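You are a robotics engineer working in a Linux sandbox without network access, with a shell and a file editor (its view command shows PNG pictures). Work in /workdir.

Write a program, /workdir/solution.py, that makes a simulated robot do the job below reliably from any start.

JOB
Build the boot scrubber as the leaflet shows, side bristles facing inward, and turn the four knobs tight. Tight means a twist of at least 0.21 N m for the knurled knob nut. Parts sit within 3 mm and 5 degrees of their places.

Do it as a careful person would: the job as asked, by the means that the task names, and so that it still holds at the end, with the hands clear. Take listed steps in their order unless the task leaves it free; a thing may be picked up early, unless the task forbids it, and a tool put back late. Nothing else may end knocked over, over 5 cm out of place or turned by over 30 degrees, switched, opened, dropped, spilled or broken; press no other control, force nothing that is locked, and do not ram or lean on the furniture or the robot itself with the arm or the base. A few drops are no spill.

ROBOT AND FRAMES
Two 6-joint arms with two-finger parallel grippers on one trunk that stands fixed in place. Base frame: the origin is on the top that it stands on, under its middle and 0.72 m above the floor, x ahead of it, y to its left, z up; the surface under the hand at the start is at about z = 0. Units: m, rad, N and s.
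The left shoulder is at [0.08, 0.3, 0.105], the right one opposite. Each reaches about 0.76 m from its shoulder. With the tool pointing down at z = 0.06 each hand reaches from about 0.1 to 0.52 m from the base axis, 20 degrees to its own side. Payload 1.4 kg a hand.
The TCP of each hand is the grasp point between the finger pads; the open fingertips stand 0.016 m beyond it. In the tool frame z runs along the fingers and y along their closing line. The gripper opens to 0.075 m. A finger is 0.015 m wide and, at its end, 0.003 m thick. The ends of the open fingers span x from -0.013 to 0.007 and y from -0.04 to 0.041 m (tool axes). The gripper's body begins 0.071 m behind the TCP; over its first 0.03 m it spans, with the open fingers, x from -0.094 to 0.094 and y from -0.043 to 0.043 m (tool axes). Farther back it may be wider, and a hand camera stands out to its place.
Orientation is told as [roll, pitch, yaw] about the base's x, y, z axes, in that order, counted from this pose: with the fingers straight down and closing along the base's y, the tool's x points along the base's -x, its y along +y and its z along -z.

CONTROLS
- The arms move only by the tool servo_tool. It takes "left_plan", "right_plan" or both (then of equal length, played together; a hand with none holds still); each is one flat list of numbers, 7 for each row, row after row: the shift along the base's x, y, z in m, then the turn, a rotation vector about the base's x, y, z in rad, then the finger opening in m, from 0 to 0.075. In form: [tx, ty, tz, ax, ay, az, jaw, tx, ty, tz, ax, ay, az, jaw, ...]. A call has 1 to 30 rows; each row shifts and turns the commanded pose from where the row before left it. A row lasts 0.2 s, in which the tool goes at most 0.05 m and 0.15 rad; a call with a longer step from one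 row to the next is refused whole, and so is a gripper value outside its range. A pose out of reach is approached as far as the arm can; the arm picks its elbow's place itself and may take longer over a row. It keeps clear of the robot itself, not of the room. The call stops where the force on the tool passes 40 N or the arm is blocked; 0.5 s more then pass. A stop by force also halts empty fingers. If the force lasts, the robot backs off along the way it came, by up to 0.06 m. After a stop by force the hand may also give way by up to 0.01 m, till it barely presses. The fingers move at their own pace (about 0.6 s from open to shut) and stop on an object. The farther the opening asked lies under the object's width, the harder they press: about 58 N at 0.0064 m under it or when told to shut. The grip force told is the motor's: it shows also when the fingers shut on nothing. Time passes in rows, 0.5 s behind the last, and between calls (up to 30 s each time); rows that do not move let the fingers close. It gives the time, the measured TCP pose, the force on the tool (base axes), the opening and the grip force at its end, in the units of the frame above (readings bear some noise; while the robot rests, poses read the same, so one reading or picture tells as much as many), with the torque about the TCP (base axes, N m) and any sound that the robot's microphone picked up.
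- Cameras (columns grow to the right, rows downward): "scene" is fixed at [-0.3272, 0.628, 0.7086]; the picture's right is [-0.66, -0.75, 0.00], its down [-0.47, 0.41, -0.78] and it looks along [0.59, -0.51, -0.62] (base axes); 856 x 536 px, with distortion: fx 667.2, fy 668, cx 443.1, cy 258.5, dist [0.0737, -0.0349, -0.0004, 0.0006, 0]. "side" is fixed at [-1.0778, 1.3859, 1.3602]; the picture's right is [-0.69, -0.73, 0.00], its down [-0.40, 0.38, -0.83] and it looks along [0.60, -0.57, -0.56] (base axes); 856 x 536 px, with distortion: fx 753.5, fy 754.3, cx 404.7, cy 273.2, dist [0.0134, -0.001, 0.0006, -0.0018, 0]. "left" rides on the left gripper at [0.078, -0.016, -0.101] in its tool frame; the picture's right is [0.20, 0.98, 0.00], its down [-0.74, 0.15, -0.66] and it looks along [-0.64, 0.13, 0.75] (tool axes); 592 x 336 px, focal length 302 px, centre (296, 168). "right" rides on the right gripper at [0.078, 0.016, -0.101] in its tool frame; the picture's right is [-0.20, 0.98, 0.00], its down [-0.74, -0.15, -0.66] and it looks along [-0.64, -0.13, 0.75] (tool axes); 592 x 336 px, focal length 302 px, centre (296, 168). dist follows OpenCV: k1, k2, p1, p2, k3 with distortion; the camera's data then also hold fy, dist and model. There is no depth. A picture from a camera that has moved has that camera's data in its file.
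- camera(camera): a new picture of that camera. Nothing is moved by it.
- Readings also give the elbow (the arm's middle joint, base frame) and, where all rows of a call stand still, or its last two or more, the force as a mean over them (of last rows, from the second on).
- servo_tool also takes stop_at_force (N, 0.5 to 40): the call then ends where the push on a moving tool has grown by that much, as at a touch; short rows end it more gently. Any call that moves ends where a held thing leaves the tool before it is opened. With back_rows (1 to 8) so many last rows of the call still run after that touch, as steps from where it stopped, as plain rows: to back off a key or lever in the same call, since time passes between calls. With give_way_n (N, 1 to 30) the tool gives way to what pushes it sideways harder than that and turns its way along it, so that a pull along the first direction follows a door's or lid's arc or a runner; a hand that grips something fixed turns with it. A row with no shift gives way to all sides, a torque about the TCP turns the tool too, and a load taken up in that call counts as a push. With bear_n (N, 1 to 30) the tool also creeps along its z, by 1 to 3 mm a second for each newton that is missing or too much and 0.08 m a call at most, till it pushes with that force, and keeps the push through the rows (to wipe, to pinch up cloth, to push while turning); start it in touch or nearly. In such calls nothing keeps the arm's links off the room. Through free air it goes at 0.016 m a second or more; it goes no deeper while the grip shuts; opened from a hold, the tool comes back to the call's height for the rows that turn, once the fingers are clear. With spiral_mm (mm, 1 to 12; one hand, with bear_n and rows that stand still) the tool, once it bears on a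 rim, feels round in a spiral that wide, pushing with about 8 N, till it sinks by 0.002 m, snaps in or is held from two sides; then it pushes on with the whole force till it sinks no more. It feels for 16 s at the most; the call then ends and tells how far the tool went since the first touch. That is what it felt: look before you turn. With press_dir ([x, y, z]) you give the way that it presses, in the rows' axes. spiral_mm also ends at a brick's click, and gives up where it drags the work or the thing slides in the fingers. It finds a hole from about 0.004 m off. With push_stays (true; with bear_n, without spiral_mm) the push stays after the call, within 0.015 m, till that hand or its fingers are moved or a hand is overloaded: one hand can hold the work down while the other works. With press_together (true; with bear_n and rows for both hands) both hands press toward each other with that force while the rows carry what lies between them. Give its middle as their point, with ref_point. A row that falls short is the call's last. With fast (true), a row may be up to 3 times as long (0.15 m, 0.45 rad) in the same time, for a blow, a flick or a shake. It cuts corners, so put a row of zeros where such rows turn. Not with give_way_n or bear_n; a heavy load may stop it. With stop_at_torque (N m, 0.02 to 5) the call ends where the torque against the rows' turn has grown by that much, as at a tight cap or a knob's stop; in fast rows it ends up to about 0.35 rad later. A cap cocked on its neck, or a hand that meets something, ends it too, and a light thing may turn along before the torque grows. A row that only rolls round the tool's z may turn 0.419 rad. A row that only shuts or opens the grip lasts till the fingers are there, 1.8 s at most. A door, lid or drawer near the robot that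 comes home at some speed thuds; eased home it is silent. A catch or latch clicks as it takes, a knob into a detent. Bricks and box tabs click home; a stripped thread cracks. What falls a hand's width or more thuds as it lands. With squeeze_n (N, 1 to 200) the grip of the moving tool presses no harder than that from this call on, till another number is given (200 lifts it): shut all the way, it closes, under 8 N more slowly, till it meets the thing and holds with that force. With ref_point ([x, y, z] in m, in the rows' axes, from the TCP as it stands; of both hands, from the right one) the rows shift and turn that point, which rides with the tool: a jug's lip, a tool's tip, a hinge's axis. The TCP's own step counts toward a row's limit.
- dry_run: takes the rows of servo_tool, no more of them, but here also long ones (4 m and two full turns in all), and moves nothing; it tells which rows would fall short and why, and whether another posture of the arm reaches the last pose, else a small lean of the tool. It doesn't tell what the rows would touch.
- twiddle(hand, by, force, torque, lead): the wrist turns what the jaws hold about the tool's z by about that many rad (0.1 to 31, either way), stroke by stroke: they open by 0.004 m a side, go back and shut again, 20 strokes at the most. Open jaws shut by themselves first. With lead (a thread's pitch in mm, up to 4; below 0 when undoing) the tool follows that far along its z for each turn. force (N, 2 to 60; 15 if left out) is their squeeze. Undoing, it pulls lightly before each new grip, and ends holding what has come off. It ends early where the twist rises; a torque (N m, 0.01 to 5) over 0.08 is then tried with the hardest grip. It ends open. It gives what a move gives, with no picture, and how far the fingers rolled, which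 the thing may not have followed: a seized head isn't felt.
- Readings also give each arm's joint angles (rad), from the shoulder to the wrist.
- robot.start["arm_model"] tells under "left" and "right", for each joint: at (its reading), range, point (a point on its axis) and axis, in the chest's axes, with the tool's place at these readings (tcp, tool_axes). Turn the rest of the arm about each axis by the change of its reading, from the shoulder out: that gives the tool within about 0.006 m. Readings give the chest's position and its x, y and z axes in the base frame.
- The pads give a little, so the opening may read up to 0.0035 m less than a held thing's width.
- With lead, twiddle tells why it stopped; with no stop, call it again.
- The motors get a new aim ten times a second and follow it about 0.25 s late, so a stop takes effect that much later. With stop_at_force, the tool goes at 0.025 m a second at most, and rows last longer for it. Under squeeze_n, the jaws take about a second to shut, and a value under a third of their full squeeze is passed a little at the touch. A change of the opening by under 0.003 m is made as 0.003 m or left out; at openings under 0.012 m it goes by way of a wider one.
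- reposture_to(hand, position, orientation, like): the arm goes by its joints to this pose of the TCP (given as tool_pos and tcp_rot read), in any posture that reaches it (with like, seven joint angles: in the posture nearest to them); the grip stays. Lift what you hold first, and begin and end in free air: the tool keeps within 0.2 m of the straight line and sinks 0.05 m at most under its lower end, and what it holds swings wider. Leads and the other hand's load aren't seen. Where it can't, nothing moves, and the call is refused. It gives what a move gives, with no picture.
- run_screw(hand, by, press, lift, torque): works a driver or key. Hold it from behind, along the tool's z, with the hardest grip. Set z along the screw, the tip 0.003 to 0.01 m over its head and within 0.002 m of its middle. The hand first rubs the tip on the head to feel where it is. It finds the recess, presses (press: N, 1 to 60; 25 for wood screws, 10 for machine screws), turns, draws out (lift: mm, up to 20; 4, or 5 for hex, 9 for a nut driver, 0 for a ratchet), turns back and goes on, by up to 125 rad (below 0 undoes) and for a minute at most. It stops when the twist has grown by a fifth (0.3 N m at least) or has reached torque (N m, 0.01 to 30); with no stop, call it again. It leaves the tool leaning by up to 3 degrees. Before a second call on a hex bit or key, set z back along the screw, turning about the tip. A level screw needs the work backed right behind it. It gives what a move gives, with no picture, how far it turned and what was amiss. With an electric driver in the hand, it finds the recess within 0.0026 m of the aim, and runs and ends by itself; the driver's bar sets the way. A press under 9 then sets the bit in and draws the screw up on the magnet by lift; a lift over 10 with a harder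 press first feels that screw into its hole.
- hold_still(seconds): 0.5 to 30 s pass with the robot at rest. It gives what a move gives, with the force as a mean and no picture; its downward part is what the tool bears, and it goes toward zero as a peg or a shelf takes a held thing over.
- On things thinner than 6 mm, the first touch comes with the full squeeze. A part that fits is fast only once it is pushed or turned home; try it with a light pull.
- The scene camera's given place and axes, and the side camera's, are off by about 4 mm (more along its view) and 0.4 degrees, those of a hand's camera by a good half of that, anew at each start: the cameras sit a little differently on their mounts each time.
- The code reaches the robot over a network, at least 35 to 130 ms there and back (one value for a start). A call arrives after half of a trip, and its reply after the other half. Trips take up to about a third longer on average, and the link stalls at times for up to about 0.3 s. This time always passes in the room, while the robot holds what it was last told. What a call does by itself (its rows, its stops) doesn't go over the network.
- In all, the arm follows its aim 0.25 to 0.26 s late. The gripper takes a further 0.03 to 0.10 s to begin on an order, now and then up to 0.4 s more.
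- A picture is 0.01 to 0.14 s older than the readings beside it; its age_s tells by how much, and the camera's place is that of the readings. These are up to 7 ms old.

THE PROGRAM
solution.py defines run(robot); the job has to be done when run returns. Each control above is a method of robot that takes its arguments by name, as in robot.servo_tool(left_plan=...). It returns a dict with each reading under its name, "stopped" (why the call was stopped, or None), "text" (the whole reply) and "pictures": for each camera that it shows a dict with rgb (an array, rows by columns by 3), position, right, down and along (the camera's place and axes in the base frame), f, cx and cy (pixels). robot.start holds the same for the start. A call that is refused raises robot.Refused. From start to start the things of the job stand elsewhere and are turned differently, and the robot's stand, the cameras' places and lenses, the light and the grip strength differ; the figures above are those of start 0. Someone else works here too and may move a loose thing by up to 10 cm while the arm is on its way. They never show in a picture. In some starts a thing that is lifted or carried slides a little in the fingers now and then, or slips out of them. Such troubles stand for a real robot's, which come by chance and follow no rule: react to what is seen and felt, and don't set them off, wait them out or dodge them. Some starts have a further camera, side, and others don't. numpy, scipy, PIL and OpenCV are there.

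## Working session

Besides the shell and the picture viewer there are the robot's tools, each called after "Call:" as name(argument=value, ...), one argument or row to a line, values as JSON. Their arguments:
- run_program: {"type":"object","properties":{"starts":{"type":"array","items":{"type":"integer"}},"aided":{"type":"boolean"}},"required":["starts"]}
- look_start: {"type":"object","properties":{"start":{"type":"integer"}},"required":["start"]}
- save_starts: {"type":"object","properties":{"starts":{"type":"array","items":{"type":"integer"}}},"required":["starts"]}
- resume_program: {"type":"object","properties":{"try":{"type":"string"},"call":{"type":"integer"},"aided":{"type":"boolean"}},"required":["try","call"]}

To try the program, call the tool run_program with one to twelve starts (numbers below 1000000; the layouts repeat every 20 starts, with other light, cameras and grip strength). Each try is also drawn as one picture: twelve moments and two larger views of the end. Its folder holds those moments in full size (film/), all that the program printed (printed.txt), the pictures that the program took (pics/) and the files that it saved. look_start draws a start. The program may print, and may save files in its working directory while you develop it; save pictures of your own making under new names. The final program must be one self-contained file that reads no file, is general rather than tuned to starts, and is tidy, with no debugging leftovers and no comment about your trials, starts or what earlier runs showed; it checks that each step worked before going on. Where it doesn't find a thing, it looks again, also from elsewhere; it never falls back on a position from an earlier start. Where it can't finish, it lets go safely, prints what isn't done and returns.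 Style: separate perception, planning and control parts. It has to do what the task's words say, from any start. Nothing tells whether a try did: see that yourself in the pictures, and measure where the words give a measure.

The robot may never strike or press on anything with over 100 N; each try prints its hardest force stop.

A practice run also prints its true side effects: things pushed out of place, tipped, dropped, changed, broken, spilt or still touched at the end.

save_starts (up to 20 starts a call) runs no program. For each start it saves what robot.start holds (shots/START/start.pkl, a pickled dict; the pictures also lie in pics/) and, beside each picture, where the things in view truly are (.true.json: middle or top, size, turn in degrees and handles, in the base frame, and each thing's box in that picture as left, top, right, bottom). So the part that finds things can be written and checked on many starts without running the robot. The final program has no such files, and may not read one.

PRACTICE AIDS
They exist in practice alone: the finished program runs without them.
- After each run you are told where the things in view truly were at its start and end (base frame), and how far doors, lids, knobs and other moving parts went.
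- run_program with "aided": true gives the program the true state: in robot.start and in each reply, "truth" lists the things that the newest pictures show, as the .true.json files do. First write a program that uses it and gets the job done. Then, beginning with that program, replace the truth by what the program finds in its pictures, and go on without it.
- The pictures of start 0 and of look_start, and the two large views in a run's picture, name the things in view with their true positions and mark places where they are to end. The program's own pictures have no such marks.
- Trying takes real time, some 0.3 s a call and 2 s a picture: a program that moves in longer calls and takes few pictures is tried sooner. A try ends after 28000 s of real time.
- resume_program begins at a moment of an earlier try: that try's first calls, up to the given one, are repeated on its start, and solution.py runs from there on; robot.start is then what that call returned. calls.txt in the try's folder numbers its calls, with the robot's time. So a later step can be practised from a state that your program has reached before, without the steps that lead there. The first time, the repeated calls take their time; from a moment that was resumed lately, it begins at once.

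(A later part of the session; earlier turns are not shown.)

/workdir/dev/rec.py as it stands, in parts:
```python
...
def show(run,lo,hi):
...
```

View /workdir/runs/012_start3/film.png

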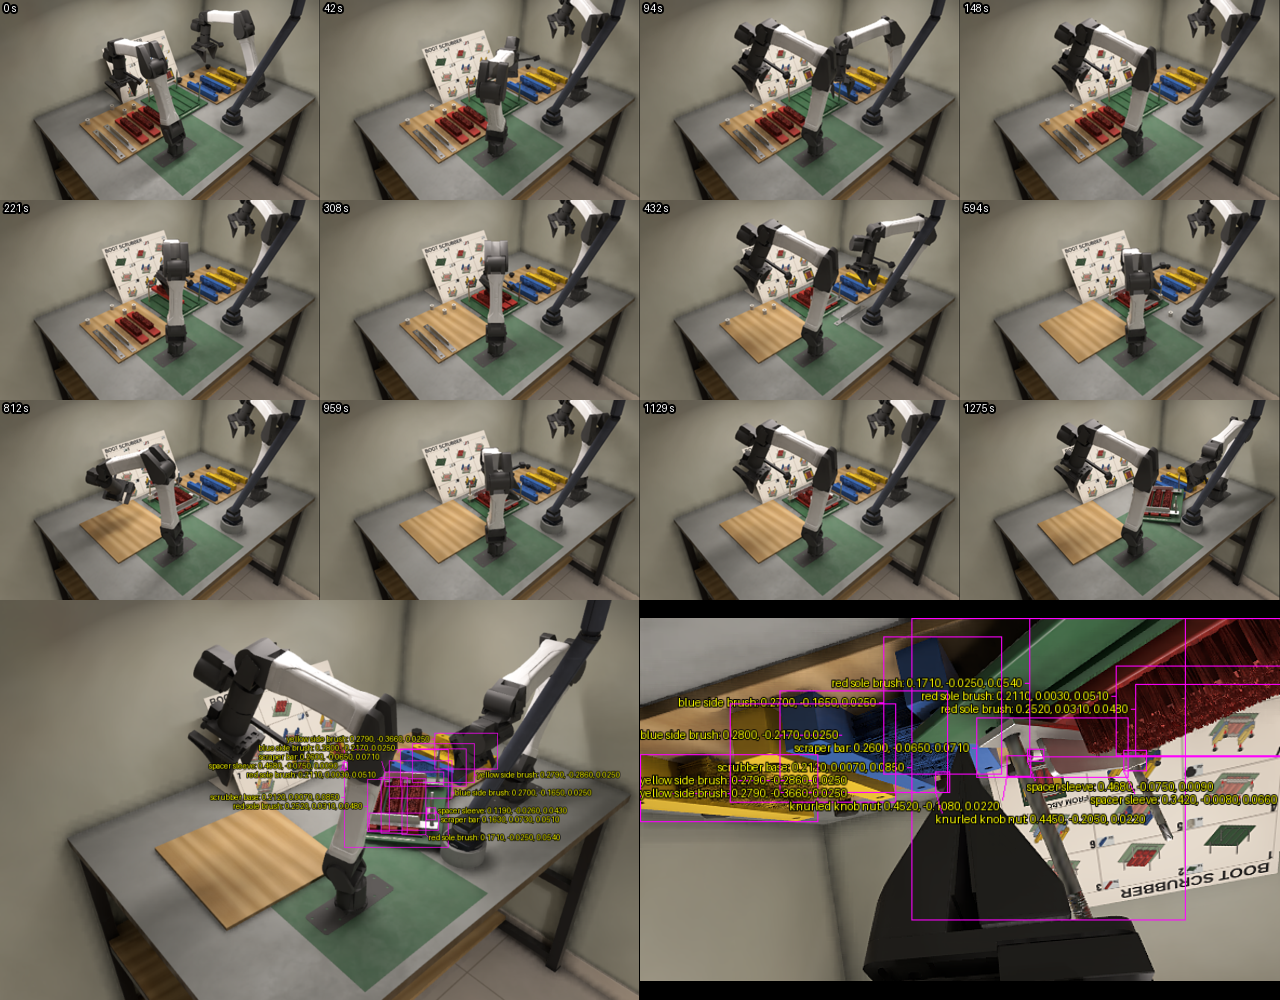

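```bash
cd /workdir/runs/012_start3; grep -v "travel\|checkpoint\|  load\|   base\|  line\|confirm\|skip\| down \|shut" notes.txt | awk -F'[][]' '$2+0>178' | cut -c1-150 | head -90
```

```text
[ 191  283.1   59] peck red sole brush [0 0] seen 5.0 felt [4.8] at [ 0.6 -0.9]
[ 192  284.2   59] seat [-0.9 -0.7 -2.4  0.1 -0.5 -0.1]
[ 196  288.0   59] VERIFY red sole brush 0.98 50 [-0.1 -0.7  2.1] 0.3
[ 196  288.0   59] PICK left red sole brush [281.2 302.5  30. ] yaw 0 tilt 7 grasp 10 cost 0.9 0.3
[ 204  297.0   59] TO True [325.1  59.2  10. ] 0.6
[ 217  308.1   60] peck red sole brush [0 0] seen 5.3 felt [5.4] at [ 0.5 -1.1]
[ 218  309.1   60] seat [-0.8 -0.9 -2.4  0.1 -0.   0.1]
[ 222  313.0   60] VERIFY red sole brush 0.96 24 [ 0.2 -0.9  0.9] 0.4
[ 222  313.0   60] PICK left scraper bar [278.8 491.5  23. ] yaw -0 tilt 0 grasp 10 cost 1.0 0.3
[ 229  323.3   61] TEXT ['stopped in row 5 (left hand): the held thing left the tool; the commanded pose is now the measured one']
[ 229  323.3   61] SETBACK the left arm was stopped: stopped in row 5 (left hand): the held thing left the tool; the commanded pose is now the measure
[ 242  340.0   64] find scraper bar 0.44 0.7 scraper bar [273.6 491.7  27.6] yaw -1 tilt 1
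[ 242  340.0   65] PICK left scraper bar [273.6 491.7  23. ] yaw -1 tilt 0 grasp 10 cost 1.0 0.2
[ 250  354.3   65] TO True [240.1  59.1  25. ] 0.8
[ 260  364.4   66] peck scraper bar [0 0] seen 10.0 felt [10.6  9.9] at [-0.3  1.1]
[ 261  367.3   66] seat [-0.   0.5 -3.7 -0.4 -0.3  0. ]
[ 265  371.5   66] VERIFY scraper bar 0.77 127 [ 0.3 -0.3  0.8] 1.4
[ 265  371.5   66] PICK left scraper bar [282.7 434.6  23.3] yaw 0 tilt 1 grasp 12 cost 2.1 0.4
[ 273  381.4   67] TO True [410.1  59.3  45. ] 2.1
[ 292  398.5   67] peck scraper bar [0 0] seen 12.1 felt [12.9 12.8] at [0.4 0. ]
[ 293  400.9   67] seat [-34.5  -0.4 -50.8  -3.8  -4.6   1.9]
[ 293  400.9   67] SETBACK the scraper bar sticks on its way down
[ 311  434.5   72] find scraper bar 0.44 0.68 scraper bar [122.3  -2.1  14.1] yaw 91 tilt 1
[ 312  439.0   73] PICK left scraper bar [122.3  -2.1  14. ] yaw 91 tilt 0 grasp 12 cost 2.0 0.4
[ 320  449.3   73] TO True [410.1  59.3  35. ] 1.5
[ 332  460.5   74] peck scraper bar [0 0] seen 10.5 felt [10.6 11.4] at [-0.4 -0.2]
[ 333  463.1   74] seat [-2.4 -0.7 -2.7 -0.4 -0.2  0.2]
[ 337  467.3   74] VERIFY scraper bar 0.74 112 [-0.1 -0.7  2.2] 0.8
[ 337  467.3   74] PICK left sleeve [410.4 314.8  21.1] yaw -2 tilt 0 grasp 2 cost 1.0 0.1
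[ 345  480.5   75] TO True [240.  159.1  38. ] 0.9
[ 352  487.3   75] peck sleeve [0 0] seen 9.8 felt [9.7] at [-0.1 -0.3]
[ 353  489.9   75] seat [ 0.8 -1.  -0.6  0.5 -0.   0.2]
[ 357  494.2   75] VERIFY sleeve 0.96 39 [-0.4 -0.2  2.7] 0.4
[ 357  494.2   76] PICK left sleeve [416.3 254.5  22.3] yaw -0 tilt 2 grasp 7 cost 1.2 0.3
[ 365  506.6   76] TO True [410.  159.3  38. ] 0.9
[ 373  515.2   77] peck sleeve [0 0] seen 9.0 felt [8.6] at [ 0.3 -0.9]
[ 374  517.9   77] seat [-2.9  0.4 -1.1 -0.2 -0.7 -0.2]
[ 378  522.1   77] VERIFY sleeve 0.81 43 [ 1.4 -0.4  2.5] 0.3
[ 378  522.1   77] PICK left sleeve [485.2 340.3  22.6] yaw -0 tilt 0 grasp 7 cost 1.3 0.4
[ 386  530.8   78] TO True [240.3 -40.9  38. ] 0.9
[ 393  539.5   78] peck sleeve [0 0] seen 7.6 felt [8.6] at [-0.4  0.3]
[ 394  542.2   78] seat [-2.  -0.9 -0.6 -0.  -0.5  0. ]
[ 398  546.4   78] VERIFY sleeve 0.93 50 [-0.5 -0.4  3.4] 0.2
[ 399  548.1   79] PICK left sleeve [461.5 487.4  21.1] yaw 0 tilt 0 grasp 7 cost 1.8 0.4
[ 407  558.8   79] TO True [410.3 -40.7  38. ] 1.3
[ 417  569.4   79] peck sleeve [0 0] seen 5.3 felt [5.4] at [ 0.3 -0.5]
[ 418  572.0   79] seat [-6.9  0.1 -6.6 -0.2 -1.6  0.2]
[ 418  572.0   79] SETBACK the sleeve sticks on its way down
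[ 436  608.6   84] find sleeve 0.58 0.81 sleeve [120.    5.6  11.8] yaw 1 tilt 1
[ 436  608.6   84] PICK right sleeve [120.    5.6  12.1] yaw 1 tilt 0 grasp 7 cost 1.4 0.3
[ 444  620.0   85] TO True [410.3 -40.7  38. ] 1.1
[ 459  632.0   85] peck sleeve [0 0] seen 2.6 felt [3.5] at [3.  2.7]
[ 467  638.4   85] peck sleeve [0 0] seen 8.4 felt [8.3] at [3.1 3. ]
[ 468  641.0   85] seat [-5.7  1.5  0.4 -0.2 -1.   0.4]
[ 472  645.2   86] VERIFY sleeve 0.26 11 [-0.1 -0.4 -3.4] 0.2
[ 472  645.2   86] SETBACK the sleeve doesn't show on its seat
[ 486  666.8   88] find sleeve 0.32 0.63 sleeve [470.5 -73.9   8.3] yaw -101 tilt 92
[ 487  671.5   88] PICK right sleeve [239.8 -41.2  43.5] yaw -60 tilt 0 grasp 15 cost 2.6 1.7
[ 495  682.3   89] TO True [240.3 -40.9  38. ] 0.8
[ 514  698.0   90] peck sleeve [0 0] seen 3.4 felt [3.1] at [3.3 1.9]
[ 521  703.7   91] peck sleeve [0 0] seen 0.2 felt [-0.7] at [1.  2.3]
[ 536  714.0   91] peck sleeve [1.3 0. ] seen 7.7 felt [8.] at [3.8 0.5]
[ 537  716.9   91] seat [-8.3  3.5 -0.5 -0.5 -1.3  0.8]
[ 541  721.2   92] VERIFY sleeve 0.44 19 [ 1.  -2.7  4.6] 1.2
[ 542  723.0   92] PICK right sleeve [241.5 -43.5  44.7] yaw 15 tilt 1 grasp 7 cost 2.7 1.6
[ 544  725.4   92] SETBACK not where it was seen: sleeve
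[ 558  747.1   94] find sleeve 0.24 0.95 sleeve [ 472.5 -108.1   11.8] yaw -0 tilt 1
[ 558  747.1  101] SETBACK no way was found to take a sleeve to its seat
[ 572  770.8  103] find sleeve 0.29 0.61 sleeve [470.3 -72.5   7.6] yaw 158 tilt 90
[ 638  887.9  119] find sleeve 0.18 0.45 sleeve [401.8 -71.1  21.5] yaw 0 tilt 1
[ 638  887.9  125] PICK right sleeve [401.8 -71.1  21.1] yaw 0 tilt 0 grasp 7 cost 4.8 4.0
[ 642  901.4  126] SETBACK not where it was seen: sleeve
[ 656  927.2  129] find sleeve 0.14 0.39 sleeve [107.5 658.3  22.1] yaw -148 tilt 91
[ 656  927.2  130] PICK left sleeve [107.5 658.3  19.1] yaw -150 tilt 90 grasp 16 cost 1.8 1.0
[ 658  933.8  130] SETBACK not where it was seen: sleeve
[ 698 1003.6  138] find sleeve 0.29 0.74 sleeve [137.6 684.8  24.2] yaw 6 tilt 88
[ 699 1009.1  139] PICK left sleeve [137.6 684.8  24.2] yaw 1 tilt 90 grasp 16 cost 1.6 0.8
[ 703 1016.1  139] SETBACK the sleeve has moved
[ 704 1018.0  140] PICK left sleeve [130.4 694.6  19.1] yaw 2 tilt 90 grasp 16 cost 1.6 0.8
[ 708 1020.7  140] SETBACK the sleeve has moved
[ 709 1022.6  140] PICK left sleeve [120.9 705.2  19.1] yaw 1 tilt 90 grasp 16 cost 1.7 0.8
[ 713 1025.5  140] SETBACK the sleeve has moved
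[ 714 1027.3  141] PICK left sleeve [115.3 717.9  19.1] yaw -179 tilt 90 grasp 16 cost 1.7 0.8
[ 718 1030.1  141] SETBACK the sleeve has moved
[ 719 1031.8  142] PICK left sleeve [112.  732.8  19.1] yaw -179 tilt 90 grasp 16 cost 1.7 0.9
[ 726 1039.2  142] SETBACK the sleeve isn't in the fingers as it should be
[ 762 1100.0  150] find sleeve 0.19 0.48 sleeve [279.4 656.3  21.4] yaw 2 tilt 89
[ 763 1108.1  150] PICK left sleeve [279.4 656.3  19.1] yaw 1 tilt 90 grasp 16 cost 1.8 1.0
[ 765 1113.6  150] SETBACK not where it was seen: sleeve
[ 812 1201.7  164] SETBACK no way was found to take a sleeve to its seat
```

```bash
cd /workdir/runs/012_start3; grep  "  line\|   base\|peck\|seat " notes.txt | awk -F'[][]' '($2+0>273 && $2+0<294) || ($2+0>407 && $2+0<419)|| ($2+0>444 && $2+0<469)' | cut -c1-130; cd /workdir/dev; python - <<'EOF'
from rec import *
show('012',290,296); show('012',416,420); show('012',466,472)
EOF
python rec.py 012 292 337 417 467 472 541
```

```text
[ 275  385.5   67]    base 0.88 101 [-0.7 -1.4  0.7 -0.1  0.  -0.1]
[ 279  388.8   67]    base 0.87 90 [-0.1 -0.6  0.5 -0.1 -0.  -0. ]
[ 279  388.8   67]   line [[-1.9, 0.5, -0.5], [-1.4, 0.5, -2.8]] [0.7 0.6 0.1]
[ 283  391.6   67]    base 0.84 80 [ 0.1 -0.4  0.6 -0.1  0.   0. ]
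[ 283  391.6   67]   line [[0.1, 0.8, 2.0], [-0.6, 0.8, 1.7]] [ 0.1 -0.1 -0.2]
[ 286  393.6   67]    base 0.86 83 [ 0.1 -0.7  0.7 -0.1  0.   0. ]
[ 286  393.6   67]   line [[-0.6, 0.7, -0.6], [-0.1, 0.7, -0.8]] [0.1 0.1 0.1]
[ 290  396.4   67]    base 0.84 89 [-0.4 -0.9  0.9 -0.1 -0.  -0.1]
[ 290  396.4   67]   line [[0.6, -0.3, 1.1], [0.4, -0.3, 2.0]] [-0.2 -0.1 -0.1]
[ 292  398.5   67]    base 0.78 58 [-0.1 -0.6  0.2 -0.1 -0.  -0. ]
[ 292  398.5   67] peck scraper bar [0 0] seen 12.1 felt [12.9 12.8] at [0.4 0. ]
[ 293  400.9   67] seat [-34.5  -0.4 -50.8  -3.8  -4.6   1.9]
[ 409  563.3   79]    base 0.72 12 [ 0.2  0.1  0.3 -0.  -0.   0. ]
[ 413  566.6   79]    base 0.82 35 [-0.1  0.2  0.3 -0.1  0.   0. ]
[ 413  566.6   79]   line [[1.0, 0.0, -0.8], [1.0, 0.0, -0.8]] [ 0.2 -0.  -0.1]
[ 415  567.6   79]    base 0.81 35 [-0.4  0.2 -0.1 -0.   0.1  0. ]
[ 415  567.6   79]   line [[0.4, 0.2, -0.5], [0.4, 0.2, -0.5]] [-0.1 -0.   0.3]
[ 417  569.4   79]    base 0.78 30 [-0.4  0.1 -0.  -0.1  0.1  0. ]
[ 417  569.4   79] peck sleeve [0 0] seen 5.3 felt [5.4] at [ 0.3 -0.5]
[ 418  572.0   79] seat [-6.9  0.1 -6.6 -0.2 -1.6  0.2]
[ 446  622.9   85]    base 0.33 17 [-0.4 -0.9 -0.9 -0.1  0.   0. ]
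[ 450  626.3   85]    base 0.64 74 [ 0.2 -1.8 -1.3 -0.2  0.1 -0.2]
[ 450  626.3   85]   line [[0.3, 0.9, 0.1], [0.3, 0.9, 0.1]] [ 0.  -0.   0.1]
[ 453  628.2   85]    base 0.63 73 [ 0.3 -2.  -1.1 -0.2  0.1 -0.2]
[ 453  628.2   85]   line [[-0.7, 0.1, 0.1], [-0.7, 0.1, 0.1]] [-0.  -0.1  0.1]
[ 455  629.2   85]    base 0.62 73 [ 0.3 -1.9 -1.  -0.2  0.1 -0.2]
[ 455  629.2   85]   line [[-0.7, 0.0, 0.0], [-0.7, 0.0, 0.0]] [-0.1 -0.1  0.1]
[ 457  630.2   85]    base 0.64 74 [ 0.3 -2.1 -0.9 -0.2  0.1 -0.2]
[ 457  630.2   85]   line [[-0.0, 0.4, -0.3], [-0.0, 0.4, -0.3]] [-0.  -0.2 -0.3]
[ 459  632.0   85]    base 0.68 74 [ 0.7 -2.6 -1.7 -0.2  0.1 -0.3]
[ 459  632.0   85] peck sleeve [0 0] seen 2.6 felt [3.5] at [3.  2.7]
[ 461  633.8   85]    base 0.62 71 [ 0.2 -2.1 -1.1 -0.2  0.1 -0.2]
[ 461  633.8   85]   line [[-0.3, 0.1, 3.7], [-0.3, 0.1, 3.7]] [ 0.2 -0.3  0.2]
[ 465  636.5   85]    base 0.62 73 [-0.4 -1.4 -1.3 -0.2  0.1 -0.1]
[ 465  636.5   85]   line [[-0.1, -0.3, -0.1], [-0.1, -0.3, -0.1]] [-0.1  0.1 -0.1]
[ 467  638.4   85]    base 0.61 58 [-0.3 -1.6 -1.5 -0.2  0.  -0.1]
[ 467  638.4   85] peck sleeve [0 0] seen 8.4 felt [8.3] at [3.1 3. ]
[ 468  641.0   85] seat [-5.7  1.5  0.4 -0.2 -1.   0.4]
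290 camera {'camera': 'left'}
291 l 6 [ -0.6  -0.1 -14.3] [0.2 0.1 0. ] 0.0  -> [411.4  91.9 140.4] [ -2.  -32.1 -88.7] [1.4, -0.1, -0.2] [0.05, 0.03, 0.0] 0.0033 398.5 
292 camera {'camera': 'left'}
293 l 8 [ -0.6  -0.5 -73.3] [-0.3 -0.  -0. ] 0.0  -> [410.2  89.4 131. ] [  3.7 -36.9 -91.5] [-5.1, 7.1, 22.3] [0.25, 0.17, -0.26] 0.0033 400.9 
294 l 8 [ -3.7  -1.4 120.8] [-4.6 -4.2  0.6] 0.0  -> [405.8  89.9 187. ] [  3.  -36.9 -90.8] [-0.1, 1.1, -2.2] [-0.05, 0.0, 0.0] 0.0033 403.2 
295 l 12 [-283.7  -54.8 -102.9] [ 5.1  3.5 -0.6] 0.0  -> [120.9  35.6  85.1] [  0.  -31.3 -90. ] [0.5, 0.5, -0.3] [0.11, 0.02, -0.05] 0.0033 406.5 
296 l 7 [  0.3  -0.3 -58.1] [-0.3  0.6  0.1] 0.0  -> [125.   29.7  34.8] [ -0.5 -33.2 -89.3] [-0.1, 0.2, 1.4] [-0.06, 0.02, -0.01] 0.0033 408.6 
416 l 5 [ -0.5  -0.1 -13.1] [ 0.   0.  -0.2] 0.0  -> [408.  -36.9 140.3] [ -1.1 -36.3 -44.2] [-0.1, 0.0, -0.8] [0.0, -0.03, 0.01] 0.0183 569.4 
417 camera {'camera': 'left'}
418 l 9 [ -1.   -0.6 -80.6] [ 0.   0.2 -0. ] 0.0  -> [408.5 -38.1  64.5] [ -1.1 -37.  -44.1] [0.9, -0.5, 1.7] [0.02, 0.07, 0.01] 0.0183 572.0 
419 l 6 [ 2.  -0.7 69.4] [-1.  -1.3 -0.1] 0.0  -> [408.7 -37.2 125.4] [ -1.1 -37.2 -44.1] [0.1, 0.8, -1.4] [-0.06, -0.02, 0.03] 0.0183 573.8 
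420 l 11 [-286.2   43.6  -44.6] [ 10.2   4.6 -44.9] 0.0  -> [122.2   5.5  84.5] [ -1.  -27.1 -89. ] [1.4, 0.5, 1.5] [0.03, -0.05, 0.01] 0.0183 579.0 
466 r 5 [ -0.1   0.2 -13.4] [-0.  -0.1  0.1] 0.0  -> [409.5 -41.4 139.3] [  1.  -37.9  27.9] [1.7, 2.3, 0.6] [-0.01, -0.01, 0.0] 0.0183 638.4 
467 camera {'camera': 'right'}
468 r 9 [ -1.1  -0.  -80.3] [-0.  0.  0.] 0.0  -> [408.8 -40.   60.5] [  1.  -38.1  27.8] [2.5, 0.9, 2.0] [-0.02, 0.07, 0.08] 0.0183 641.0 
469 r 1 [0. 0. 0.] [0. 0. 0.] 0.0278  -> [408.  -40.3  59.8] [  0.9 -37.9  28. ] [-0.9, -0.8, 0.0] [0.01, -0.01, 0.03] 0.0282 642.0 
470 r 3 [ 0.2 -0.1 15. ] [ 0. -0. -0.] 0.0278  -> [407.1 -42.7  68.9] [  0.7 -36.9  28. ] [2.3, 1.3, 0.1] [-0.04, -0.01, -0.05] 0.0282 643.2 
471 camera {'camera': 'right'}
472 r 6 [ 1.  -0.6 87.5] [ 0. -0. -0.] 0.0278  -> [405.9 -44.1 156.5] [  0.6 -36.8  28.1] [-0.4, 0.4, -1.3] [0.04, -0.06, -0.01] 0.0282 645.2 
[292, 417, 467]
```

View /workdir/v/a.png

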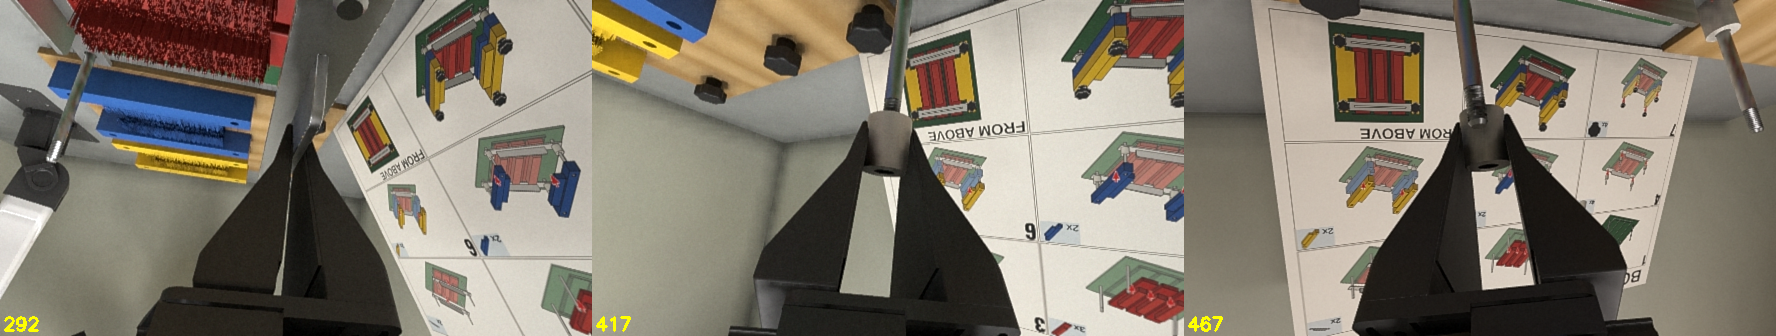

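```bash
cd /workdir; ls; wc -l src/*; cat dev/build.sh; ls dev; ls runs
```

```text
__pycache__
dev
pics
runs
shots
solution.py
src
start0
v
  217 src/a_geometry.py
   55 src/b_shapes.py
  168 src/c_fit.py
  182 src/d_find.py
  129 src/d_kit.py
  165 src/e_kin.py
  157 src/f_plan.py
  190 src/g_transfer.py
  123 src/h_arm.py
  215 src/i_scout.py
  328 src/j_build.py
 1929 total
#!/bin/bash
# build.sh : development build with harness ; build.sh final : release build
cd /workdir
if [ "$1" = final ]; then cat src/[a-z]_*.py | grep -v '#DBG$' | sed 's/#REL //' > solution.py; else cat src/[a-z]_*.py dev/harness.py "${@/#/dev/}" > solution.py; fi
python -m py_compile solution.py && wc -l solution.py
G.pkl
base0.py
build.sh
cal.pkl
cal1.py
cal2.pkl
cal2.py
cal3.py
cal4.py
cal5.py
core.py
eng0.py
geo1.pkl
geo1.py
geo2.pkl
geo2.py
geo3.py
geo4.py
geo5.py
harness.py
kin0.py
lay.py
rec.py
sv.py
t1.py
t10.py
t11.py
t12.py
t2.py
t3.py
t4.py
t5.py
t6.py
t7.py
t8.py
t9.py
vw.py
x1.py
x2.py
x3.py
x4.py
x_common.py
002_start16
003_start16
004_start0
004_start1
004_start16
004_start2
005_start0
006_start0
007_start0
008_start0
009_start0
010_start0
010_start11
011_start0
011_start1
011_start12
011_start15
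011_start16
011_start17
011_start19
011_start4
011_start5
011_start7
011_start8
011_start9
012_start3
```

```bash
cd /workdir; cat src/a_geometry.py src/b_shapes.py src/c_fit.py
```

```text
"""Builds the boot scrubber with two arms.

The file has five parts: geometry and the shapes of things, perception, the
arms' kinematics, planning, and control, which ends in the job itself.
Poses are 4 x 4 matrices in metres; a twist is (shift, rotation vector).
"""
import itertools
from dataclasses import dataclass, field
from functools import cached_property

import cv2
import numpy as np
from scipy import fft
from scipy.ndimage import gaussian_filter1d
from scipy.spatial.transform import Rotation

# =============================================================================
# Geometry
# =============================================================================

MM = 0.001
DEG = np.pi / 180
X_AXIS, Y_AXIS, UP = np.eye(3)


def unit(v):
    return v / np.maximum(np.linalg.norm(v, axis=-1, keepdims=True), 1e-12)


def rotation(vector):
    return cv2.Rodrigues(np.asarray(vector, float))[0]


def rotation_vector(matrix):
    return Rotation.from_matrix(matrix).as_rotvec()


def frame(position=(0, 0, 0), axes=np.eye(3)):
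    pose = np.eye(4)
    pose[:3, :3], pose[:3, 3] = axes, position
    return pose


def shift(x=0.0, y=0.0, z=0.0):
    return frame((x, y, z))


def turn(axis, angle):
    return frame(axes=rotation(axis * angle))


def turn_about(point, vector):
    axes = rotation(vector)
    return frame(point - axes @ point, axes)


def level(x, y, z, yaw=0.0):
    return frame((x, y, z), rotation(UP * yaw))


def inverse(pose):
    return frame(-pose[:3, :3].T @ pose[:3, 3], pose[:3, :3].T)


def carry(pose, points):
    return points @ pose[:3, :3].T + pose[:3, 3]


def carry_all(poses, points):
    """The points as each of many poses carries them, in an array (poses, 3, points)."""
    rows = poses[:, :3].reshape(-1, 4).astype(np.float32)
    return (rows @ np.c_[points, np.ones(len(points))].T.astype(np.float32)).reshape(len(poses), 3, -1)


def from_twist(twist):
    return frame(twist[:3], rotation(twist[3:]))


def to_twist(pose):
    return np.r_[pose[:3, 3], rotation_vector(pose[:3, :3])]


def adjoint(pose):
    """Takes twists from the frame of `pose` into the frame that it is given in."""
    axes = pose[:3, :3]
    return np.block([[axes, np.cross(pose[:3, 3], axes.T).T], [np.zeros((3, 3)), axes]])


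def blend(start, end, share):
    step = rotation(share * rotation_vector(end[:3, :3] @ start[:3, :3].T))
    return frame(start[:3, 3] + share * (end[:3, 3] - start[:3, 3]), step @ start[:3, :3])


def gap(a, b):
    """Distance and angle between two poses."""
    twist = to_twist(inverse(a) @ b)
    return np.linalg.norm(twist[:3]), np.linalg.norm(twist[3:])


def heading(pose):
    return np.arctan2(pose[1, 0], pose[0, 0])


def spread(shifts, turns):
    """Covariance of a twist from its standard deviations in mm and degrees."""
    return np.diag(np.r_[np.broadcast_to(shifts, 3) * MM, np.broadcast_to(turns, 3) * DEG] ** 2)


def spread_about(centre, pose, shifts, turns):
    """The same for a thing at `pose`, with the deviations given about and along the frame `centre`."""
    change = adjoint(inverse(pose) @ centre)
    return change @ spread(shifts, turns) @ change.T


def rectangle(x0, x1, y0, y1, z):
    return np.array([[x0, y0, z], [x1, y0, z], [x1, y1, z], [x0, y1, z]], float)


def circle(radius, z, x=0.0, y=0.0, corners=20, lobes=0, wave=0.0):
    angle = np.arange(corners) * 2 * np.pi / corners
    radius = radius + wave * np.cos(lobes * angle)
    return np.c_[x + radius * np.cos(angle), y + radius * np.sin(angle), np.full(corners, z)]


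class Solid:
    """The body between two level outlines (mm, anticlockwise), with points along its edges.

    `look` tells how the edges show in pictures: "plain" ones in any way, those of a
    "dark" solid or a "bore" darker inside, those of a "relief" only as shaded flanks,
    and "blurred" ones not at all. A "bore" or an "opening" is a hole. Holes, and solids
    that aren't convex, are not `filled`: they have edges but no body.
    """

    def __init__(self, bottom, top, look="plain", spacing=3.0, filled=True):
        bottom, top = bottom * MM, top * MM
        hollow = look in ("bore", "opening")
        self.look, self.filled = look, filled and not hollow
        next_bottom, next_top = np.roll(bottom, -1, 0), np.roll(top, -1, 0)
        flanks = unit(np.cross(next_bottom - top, next_top - bottom))
        normals = np.vstack([flanks, -UP, UP])
        anchors = np.vstack([(bottom + next_top) / 2, bottom[0], top[0]])
        self.planes = np.c_[normals, -(normals * anchors).sum(1)]
        self.corners = np.vstack([bottom, top])
        edges = []
        for i, flank in enumerate(flanks):
            edges += [(bottom[i], next_bottom[i], -UP, flank), (top[i], next_top[i], UP, flank)]
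            if not hollow:
                edges.append((bottom[i], top[i], flanks[i - 1], flank))
        rows = []
        for start, end, face, flank in edges:
            length = np.linalg.norm(end - start)
            count = int(np.ceil(length / (spacing * MM)))
            for share in (np.arange(count) + 0.5) / count:
                point = start + share * (end - start)
                along = (end - start) / count
                inward = unit(np.cross(flank, along))
                inward *= np.sign(inward @ (self.corners.mean(0) - point))
                rows.append((point, along, face, flank, -flank if hollow else inward))
        self.points, self.steps, self.faces, self.flanks, self.inward = np.array(rows).transpose(1, 0, 2)

    def skin(self, spacing):
        """Points all over the surface."""
        def between(a, b):
            return np.linspace(a, b, int(np.linalg.norm(b - a, axis=-1).max() / spacing) + 2)

        rims = np.stack(np.split(self.corners, 2), 1)
        bottom, top = np.concatenate([between(a, b) for a, b in zip(rims, np.roll(rims, -1, 0))]).transpose(1, 0, 2)
        sheets = between(bottom, top), between(bottom, bottom.mean(0)), between(top, top.mean(0))
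        points = np.vstack([self.corners, *np.concatenate(sheets)])
        return points[np.unique(np.round(points / spacing), axis=0, return_index=True)[1]]


def block(x0, x1, y0, y1, z0, z1, **options):
    return Solid(rectangle(x0, x1, y0, y1, z0), rectangle(x0, x1, y0, y1, z1), **options)


def drum(radius, z0, z1, x=0.0, y=0.0, corners=20, **options):
    return Solid(circle(radius, z0, x, y, corners), circle(radius, z1, x, y, corners), **options)


class Shape:
    """A rigid thing made of solids."""

    def __init__(self, *solids):
        self.solids = solids
        self.bodies = [solid for solid in solids if solid.filled]
        self.planes = np.vstack([solid.planes for solid in self.bodies])
        self.firsts = np.cumsum([0] + [len(solid.planes) for solid in self.bodies[:-1]])
        self.corners = np.vstack([solid.corners for solid in self.bodies])
        self.box = np.array(list(itertools.product(*zip(self.corners.min(0), self.corners.max(0)))))
        self.middle = self.box.mean(0)
        shown = [solid for solid in solids if solid.look != "blurred"]
        for name in ("points", "steps", "faces", "flanks", "inward"):
            setattr(self, name, np.vstack([getattr(solid, name) for solid in shown]))
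        self.looks = np.concatenate([[solid.look] * len(solid.points) for solid in shown])

    @cached_property
    def skin(self):
        return np.vstack([self.corners, *[solid.skin(7 * MM) for solid in self.bodies]])

    def distance(self, points):
        """How far points in the shape's frame are outside it (never overrated)."""
        heights = points @ self.planes[:, :3].T + self.planes[:, 3]
        return np.maximum.reduceat(heights, self.firsts, axis=1).min(1)

    def hides(self, eye, points):
        """Which points the shape hides from the eye; both are in the shape's frame."""
        rays = points - eye
        lengths = np.linalg.norm(rays, axis=1, keepdims=True)
        slopes = (rays / lengths) @ self.planes[:, :3].T
        slopes[np.abs(slopes) < 1e-9] = 1e-9
        hits = -(self.planes[:, :3] @ eye + self.planes[:, 3]) / slopes
        enter = np.maximum.reduceat(np.where(slopes < 0, hits, -1e9), self.firsts, axis=1)
        leave = np.minimum.reduceat(np.where(slopes > 0, hits, 1e9), self.firsts, axis=1)
        return ((leave - enter > 0.3 * MM) & (enter < lengths - 1.5 * MM) & (leave > 0)).any(1)


# =============================================================================
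# Shapes of the kit, the hand and the room (mm)
# =============================================================================

STUDS = [(x, y) for x in (85, -85) for y in (-100, 100)]
STUD_TOP = 128.4
PLATE_TOP = 12
RIB_TOP = 18
PITCH = 1 * MM

BASE = Shape(
    block(-129.6, 129.6, -124.4, 124.4, 0, 10.8, spacing=5),
    *[Solid(rectangle(-101, 101, y - 4.7, y + 4.7, PLATE_TOP), rectangle(-101, 101, y - 2.1, y + 2.1, RIB_TOP), "relief", 5)
      for y in (-75, -25, 25, 75)],
    *[Solid(rectangle(*sorted((s * 105.3, s * 112.4)), -81, 81, PLATE_TOP),
            rectangle(*sorted((s * 107.9, s * 112.9)), -81, 81, 19.5), "relief", 5) for s in (-1, 1)],
    *[drum(3.8, PLATE_TOP, STUD_TOP, x, y, corners=16) for x, y in STUDS])
SOLE_BRUSH = Shape(block(-104.8, 104.8, -19.7, 19.7, 0, 14.8), block(-70, 70, -16, 16, 14.8, 40, look="blurred"))
SCRAPER_BAR = Shape(block(-114, 114, -11.9, 11.9, 0, 3.4), block(-71.6, 71.6, -1.5, 1.5, 3.4, 28),
                    drum(5, 0, 3.4, -100, look="opening"), drum(5, 0, 3.4, 100, look="opening"))
SLEEVE = Shape(drum(10.1, 0, 24.1, corners=24), drum(4.5, 0, 24.1, look="bore"))
SIDE_BRUSH = Shape(block(-103, 103, -12, 12, 0, 32), block(-65, 65, 12, 40, 4, 28, look="blurred"),
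                   drum(4.9, 0, 32, -85, look="bore"), drum(4.9, 0, 32, 85, look="bore"))
KNOB = Shape(Solid(*[circle(15.8, z, corners=48, lobes=6, wave=1.4) for z in (13.7, 25.5)], "dark", filled=False),
             drum(15.5, 13.7, 25.5, look="blurred"), drum(9, 0, 13.7, look="dark"))

OPEN = 0.075
FINGERTIP = 0.016
TOOL_DOWN = np.diag([-1.0, 1.0, -1.0])
FINGERS = [Shape(Solid(rectangle(-72, 7, *sorted((0, s * 25)), -70), rectangle(-7, 7, *sorted((0, s * 3)), 16)),
                 Solid(rectangle(-94, 7, *sorted((0, s * 25)), -72), rectangle(-70, 6, *sorted((0, s * 22)), -52)))
           for s in (-1, 1)]
PALM = Shape(block(-94, 9, -42, 42, -98, -69), drum(30, -200, -98, x=-44), block(-14, 80, -22, 22, -130, -112))
CAMERA = Shape(block(-17, 17, -17, 17, -32, 1))
WRIST = Shape(drum(88, -200, -131, x=-44, spacing=10))

LEAFLET = Shape(Solid(rectangle(156, 330, -195, 210, 0), rectangle(245, 330, -195, 210, 310), spacing=10))
MAST = Shape(drum(52, 0, 45, spacing=10), drum(45, 45, 105, spacing=10),
             Solid(circle(28, 100), circle(28, 600, x=-180), spacing=10))
ARM_FOOT = Shape(drum(45, 0, 350, spacing=10), block(-38, 38, -102, 102, 0, 4, spacing=10))
BENCH = np.array([[-0.14, -0.545], [0.68, 0.655]])
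WALLS = Shape(block(675, 750, -750, 750, 0, 900, spacing=200), block(-300, 750, -750, -545, 0, 900, spacing=200))
BOARD_TOP = 9 * MM


def fingers(tool, opening):
    return [(shape, tool @ shift(y=s * opening / 2)) for s, shape in zip((-1, 1), FINGERS)]


def overlaps(shape, pose, bodies):
    """Whether a good part of a shape lies inside any of the (shape, pose) pairs."""
    points = carry(pose, shape.skin[::5])
    return any((other.distance(carry(inverse(place), points)) < 2 * MM).mean() > 0.15 for other, place in bodies)


# =============================================================================
# Perception: fitting shapes to the edges in pictures
# =============================================================================

def camera_pose(picture):
    axes = np.transpose([picture["right"], picture["down"], picture["along"]])
    return frame(picture["position"], Rotation.from_matrix(axes).as_matrix())


def sample(image, pixels):
    """The image's values at an array (rows, columns, 2) of places."""
    places = np.ascontiguousarray(pixels, np.float32)
    return cv2.remap(image, places, None, cv2.INTER_LINEAR, borderMode=cv2.BORDER_REPLICATE)


def edge_field(image, blur):
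    """Edges as complex numbers that turn twice as fast as they do, so that texture cancels out."""
    image = np.log(cv2.GaussianBlur(image, (0, 0), 0.7) + 15)
    slopes = (cv2.Sobel(image, -1, 1, 0) + 1j * cv2.Sobel(image, -1, 0, 1)) / 8
    edges = (slopes ** 2).mean(2)
    edges /= np.abs(edges) + 0.035 ** 2
    return cv2.GaussianBlur(edges.real, (0, 0), blur) + 1j * cv2.GaussianBlur(edges.imag, (0, 0), blur)


class View:
    """A picture with the pose of its camera and the (shape, pose) pairs that rode along with it."""

    def __init__(self, picture, pose, riders=()):
        self.image = picture["rgb"].astype(np.float32)
        self.focal, self.centre = picture["f"], np.array([picture["cx"], picture["cy"]]) - 0.5
        self.size = np.array(self.image.shape[1::-1])
        self.pose, self.riders = pose, list(riders)
        if "dist" in picture:
            lens, ideal = (np.c_[[self.focal, 0, 0], [0, fy, 0], [*self.centre, 1]] for fy in (picture["fy"], self.focal))
            self.image = cv2.undistort(self.image, lens, np.array(picture["dist"]), None, ideal)

    @property
    def eye(self):
        return self.pose[:3, 3]

    def project(self, points):
        local = (points - self.eye) @ self.pose[:3, :3]
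        return self.centre + self.focal * local[..., :2] / np.maximum(local[..., 2:], 1e-3)

    def frames(self, pixels, border=4):
        return ((pixels > border) & (pixels < self.size - 1 - border)).all(-1)

    def shows(self, points, bodies=()):
        """Which points are in the picture and hidden by neither the bodies nor the riders."""
        shown = self.frames(self.project(points))
        rays = points[shown] - self.eye
        low, high = (self.eye + pick(rays, 0, initial=0) for pick in (np.min, np.max))
        for shape, pose in [*self.riders, *bodies]:
            corners = carry(pose, shape.box)
            if shown.any() and (corners.min(0) < high).all() and (corners.max(0) > low).all():
                back = inverse(pose)
                shown[shown] = ~shape.hides(carry(back, self.eye), carry(back, points[shown]))
        return shown

    @cached_property
    def clear(self):
        """For each pixel, 1 if it looks past the riders and 0 if not."""
        columns, rows = np.meshgrid(*[np.arange(3, size, 6) for size in self.size])
        rays = np.c_[(np.c_[columns.ravel(), rows.ravel()] - self.centre) / self.focal, np.ones(rows.size)]
        shown = self.shows(carry(self.pose, rays)).reshape(rows.shape).astype(np.float32)
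        return cv2.resize(cv2.erode(shown, None), tuple(self.size))


@dataclass
class Outline:
    """The edge points of a shape that one view should show."""
    points: np.ndarray      # in the shape's frame
    pixels: np.ndarray
    normals: np.ndarray     # across the edge, in the picture
    signs: np.ndarray       # +1 where it is brighter along the normal, -1 darker, 0 unknown
    weights: np.ndarray     # the share of an independent measurement that each is worth


def outline(view, shape, pose, bodies=()):
    sight = unit(carry(inverse(pose), view.eye) - shape.points)
    face, flank = (shape.faces * sight).sum(1), (shape.flanks * sight).sum(1)
    crease = ((shape.faces * shape.flanks).sum(1) < 0.8) & (face > 0.05) & (flank > 0.05)
    rim = (face > 0) != (flank > 0)
    relief, bore, dark = shape.looks == "relief", shape.looks == "bore", shape.looks == "dark"
    wanted = np.where(relief, (flank > 0.15) & (np.abs(shape.faces[:, 2]) > 0.9), rim | (crease & ~dark))
    wanted = np.where(bore | (shape.looks == "opening"), face > 0.2, wanted)
    index = np.flatnonzero(wanted)
    index = index[view.shows(carry(pose, shape.points[index]), [(shape, pose), *bodies])]
    points = shape.points[index]

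    def moved(offsets):
        return view.project(carry(pose, points + offsets))

    pixels = moved(0)
    along = (moved(shape.steps[index] / 10) - pixels) * 10
    normals = unit(along[:, ::-1] * [-1, 1])
    inward = np.where(dark[index, None], -shape.faces[index] - shape.flanks[index], shape.inward[index])
    signs = -np.sign(((moved(inward * 0.1 * MM) - pixels) * normals).sum(1)) * (relief | bore | dark)[index]
    return Outline(points, pixels, normals, signs, np.minimum(np.linalg.norm(along, axis=1) / 4, 1))


def find_edges(view, line, width):
    """For each point of an outline: how far across it the picture's edge lies, and how clear that is."""
    span = np.ceil(2.5 * width + 2)
    offsets = np.arange(-span, span + 0.25, 0.5)
    across = line.pixels[:, None] + offsets[:, None] * line.normals[:, None]
    along = (line.normals[:, ::-1] * [-1, 1])[:, None]
    profiles = np.mean([sample(view.image, across + step * along) for step in (-1.3, 0, 1.3)], 0)
    slopes = 2 * gaussian_filter1d(profiles, 1.2, axis=1, order=1, mode="nearest")
    signs = line.signs[:, None]
    strength = np.where(signs == 0, np.sqrt((slopes ** 2).mean(2)), np.maximum(signs * slopes.mean(2), 0))
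    strength /= profiles.mean((1, 2))[:, None] + 20
    inner = strength[:, 1:-1]
    peaks = (inner >= strength[:, :-2]) & (inner > strength[:, 2:])
    merit = peaks * np.minimum(inner, 0.08 + 0.2 * inner) * np.exp(-0.5 * (offsets[1:-1] / (1.5 * width)) ** 2)
    rows, best = np.arange(len(merit)), merit.argmax(1) + 1
    before, peak, after = (strength[rows, best + step] for step in (-1, 0, 1))
    clarity = np.clip((peak - 0.015) / 0.04, 0, 1) * (merit.max(1) > 0)
    refined = offsets[best] + 0.25 * (before - after) / np.minimum(before - 2 * peak + after, -1e-9)
    return np.where(clarity > 0, refined, 0), clarity


@dataclass
class Fit:
    pose: np.ndarray
    information: np.ndarray     # what the pictures tell about a twist in the shape's frame
    support: float              # the share of the expected edges that are there
    amount: float               # how many edge points that is
    merit: float = 0.0          # of a find in a search


def fit_shape(shape, pose, prior, views, bodies=(), widths=(3, 2, 1.3, 1), expected=None):
    """Moves a shape from `pose` till its edges lie on those of the views.

    `prior` is the covariance of the pose about `expected` (by default the given pose).
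    """
    anchor, stiffness = inverse(pose if expected is None else expected), np.linalg.inv(prior)
    result = Fit(pose, np.zeros((6, 6)), 0.0, 0.0)
    for width in widths:
        matches, wanted = [], 0.0
        for view in views:
            line = outline(view, shape, pose, bodies)
            if len(line.points):
                offsets, clarity = find_edges(view, line, width)
                matches.append((view, line, (line.pixels * line.normals).sum(1) + offsets, clarity * line.weights))
                wanted += line.weights.sum()
        if not matches:
            break
        for _ in range(3):
            information, pull, found = np.zeros((6, 6)), np.zeros(6), 0.0
            for view, line, goals, weights in matches:
                relative = inverse(view.pose) @ pose
                local = carry(relative, line.points)
                depth = np.maximum(local[:, 2:], 1e-3)
                reach = (local[:, :2] / depth * line.normals).sum(1, keepdims=True)
                misses = goals - line.normals @ view.centre - view.focal * reach[:, 0]
                slopes = (view.focal / depth * np.c_[line.normals, -reach]) @ relative[:3, :3]
                jacobian = np.c_[slopes, np.cross(line.points, slopes)]
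                trust = weights / (1 + (misses / (0.5 * width)) ** 2) / width ** 2
                information += jacobian.T @ (jacobian * trust[:, None])
                pull += jacobian.T @ (trust * misses)
                found += (weights * np.exp(-0.5 * (misses / 0.8) ** 2)).sum()
            step = np.linalg.solve(information + stiffness, pull - stiffness @ to_twist(anchor @ pose))
            pose = pose @ from_twist(step)
        result = Fit(pose, information, found / wanted, found)
    return result
```

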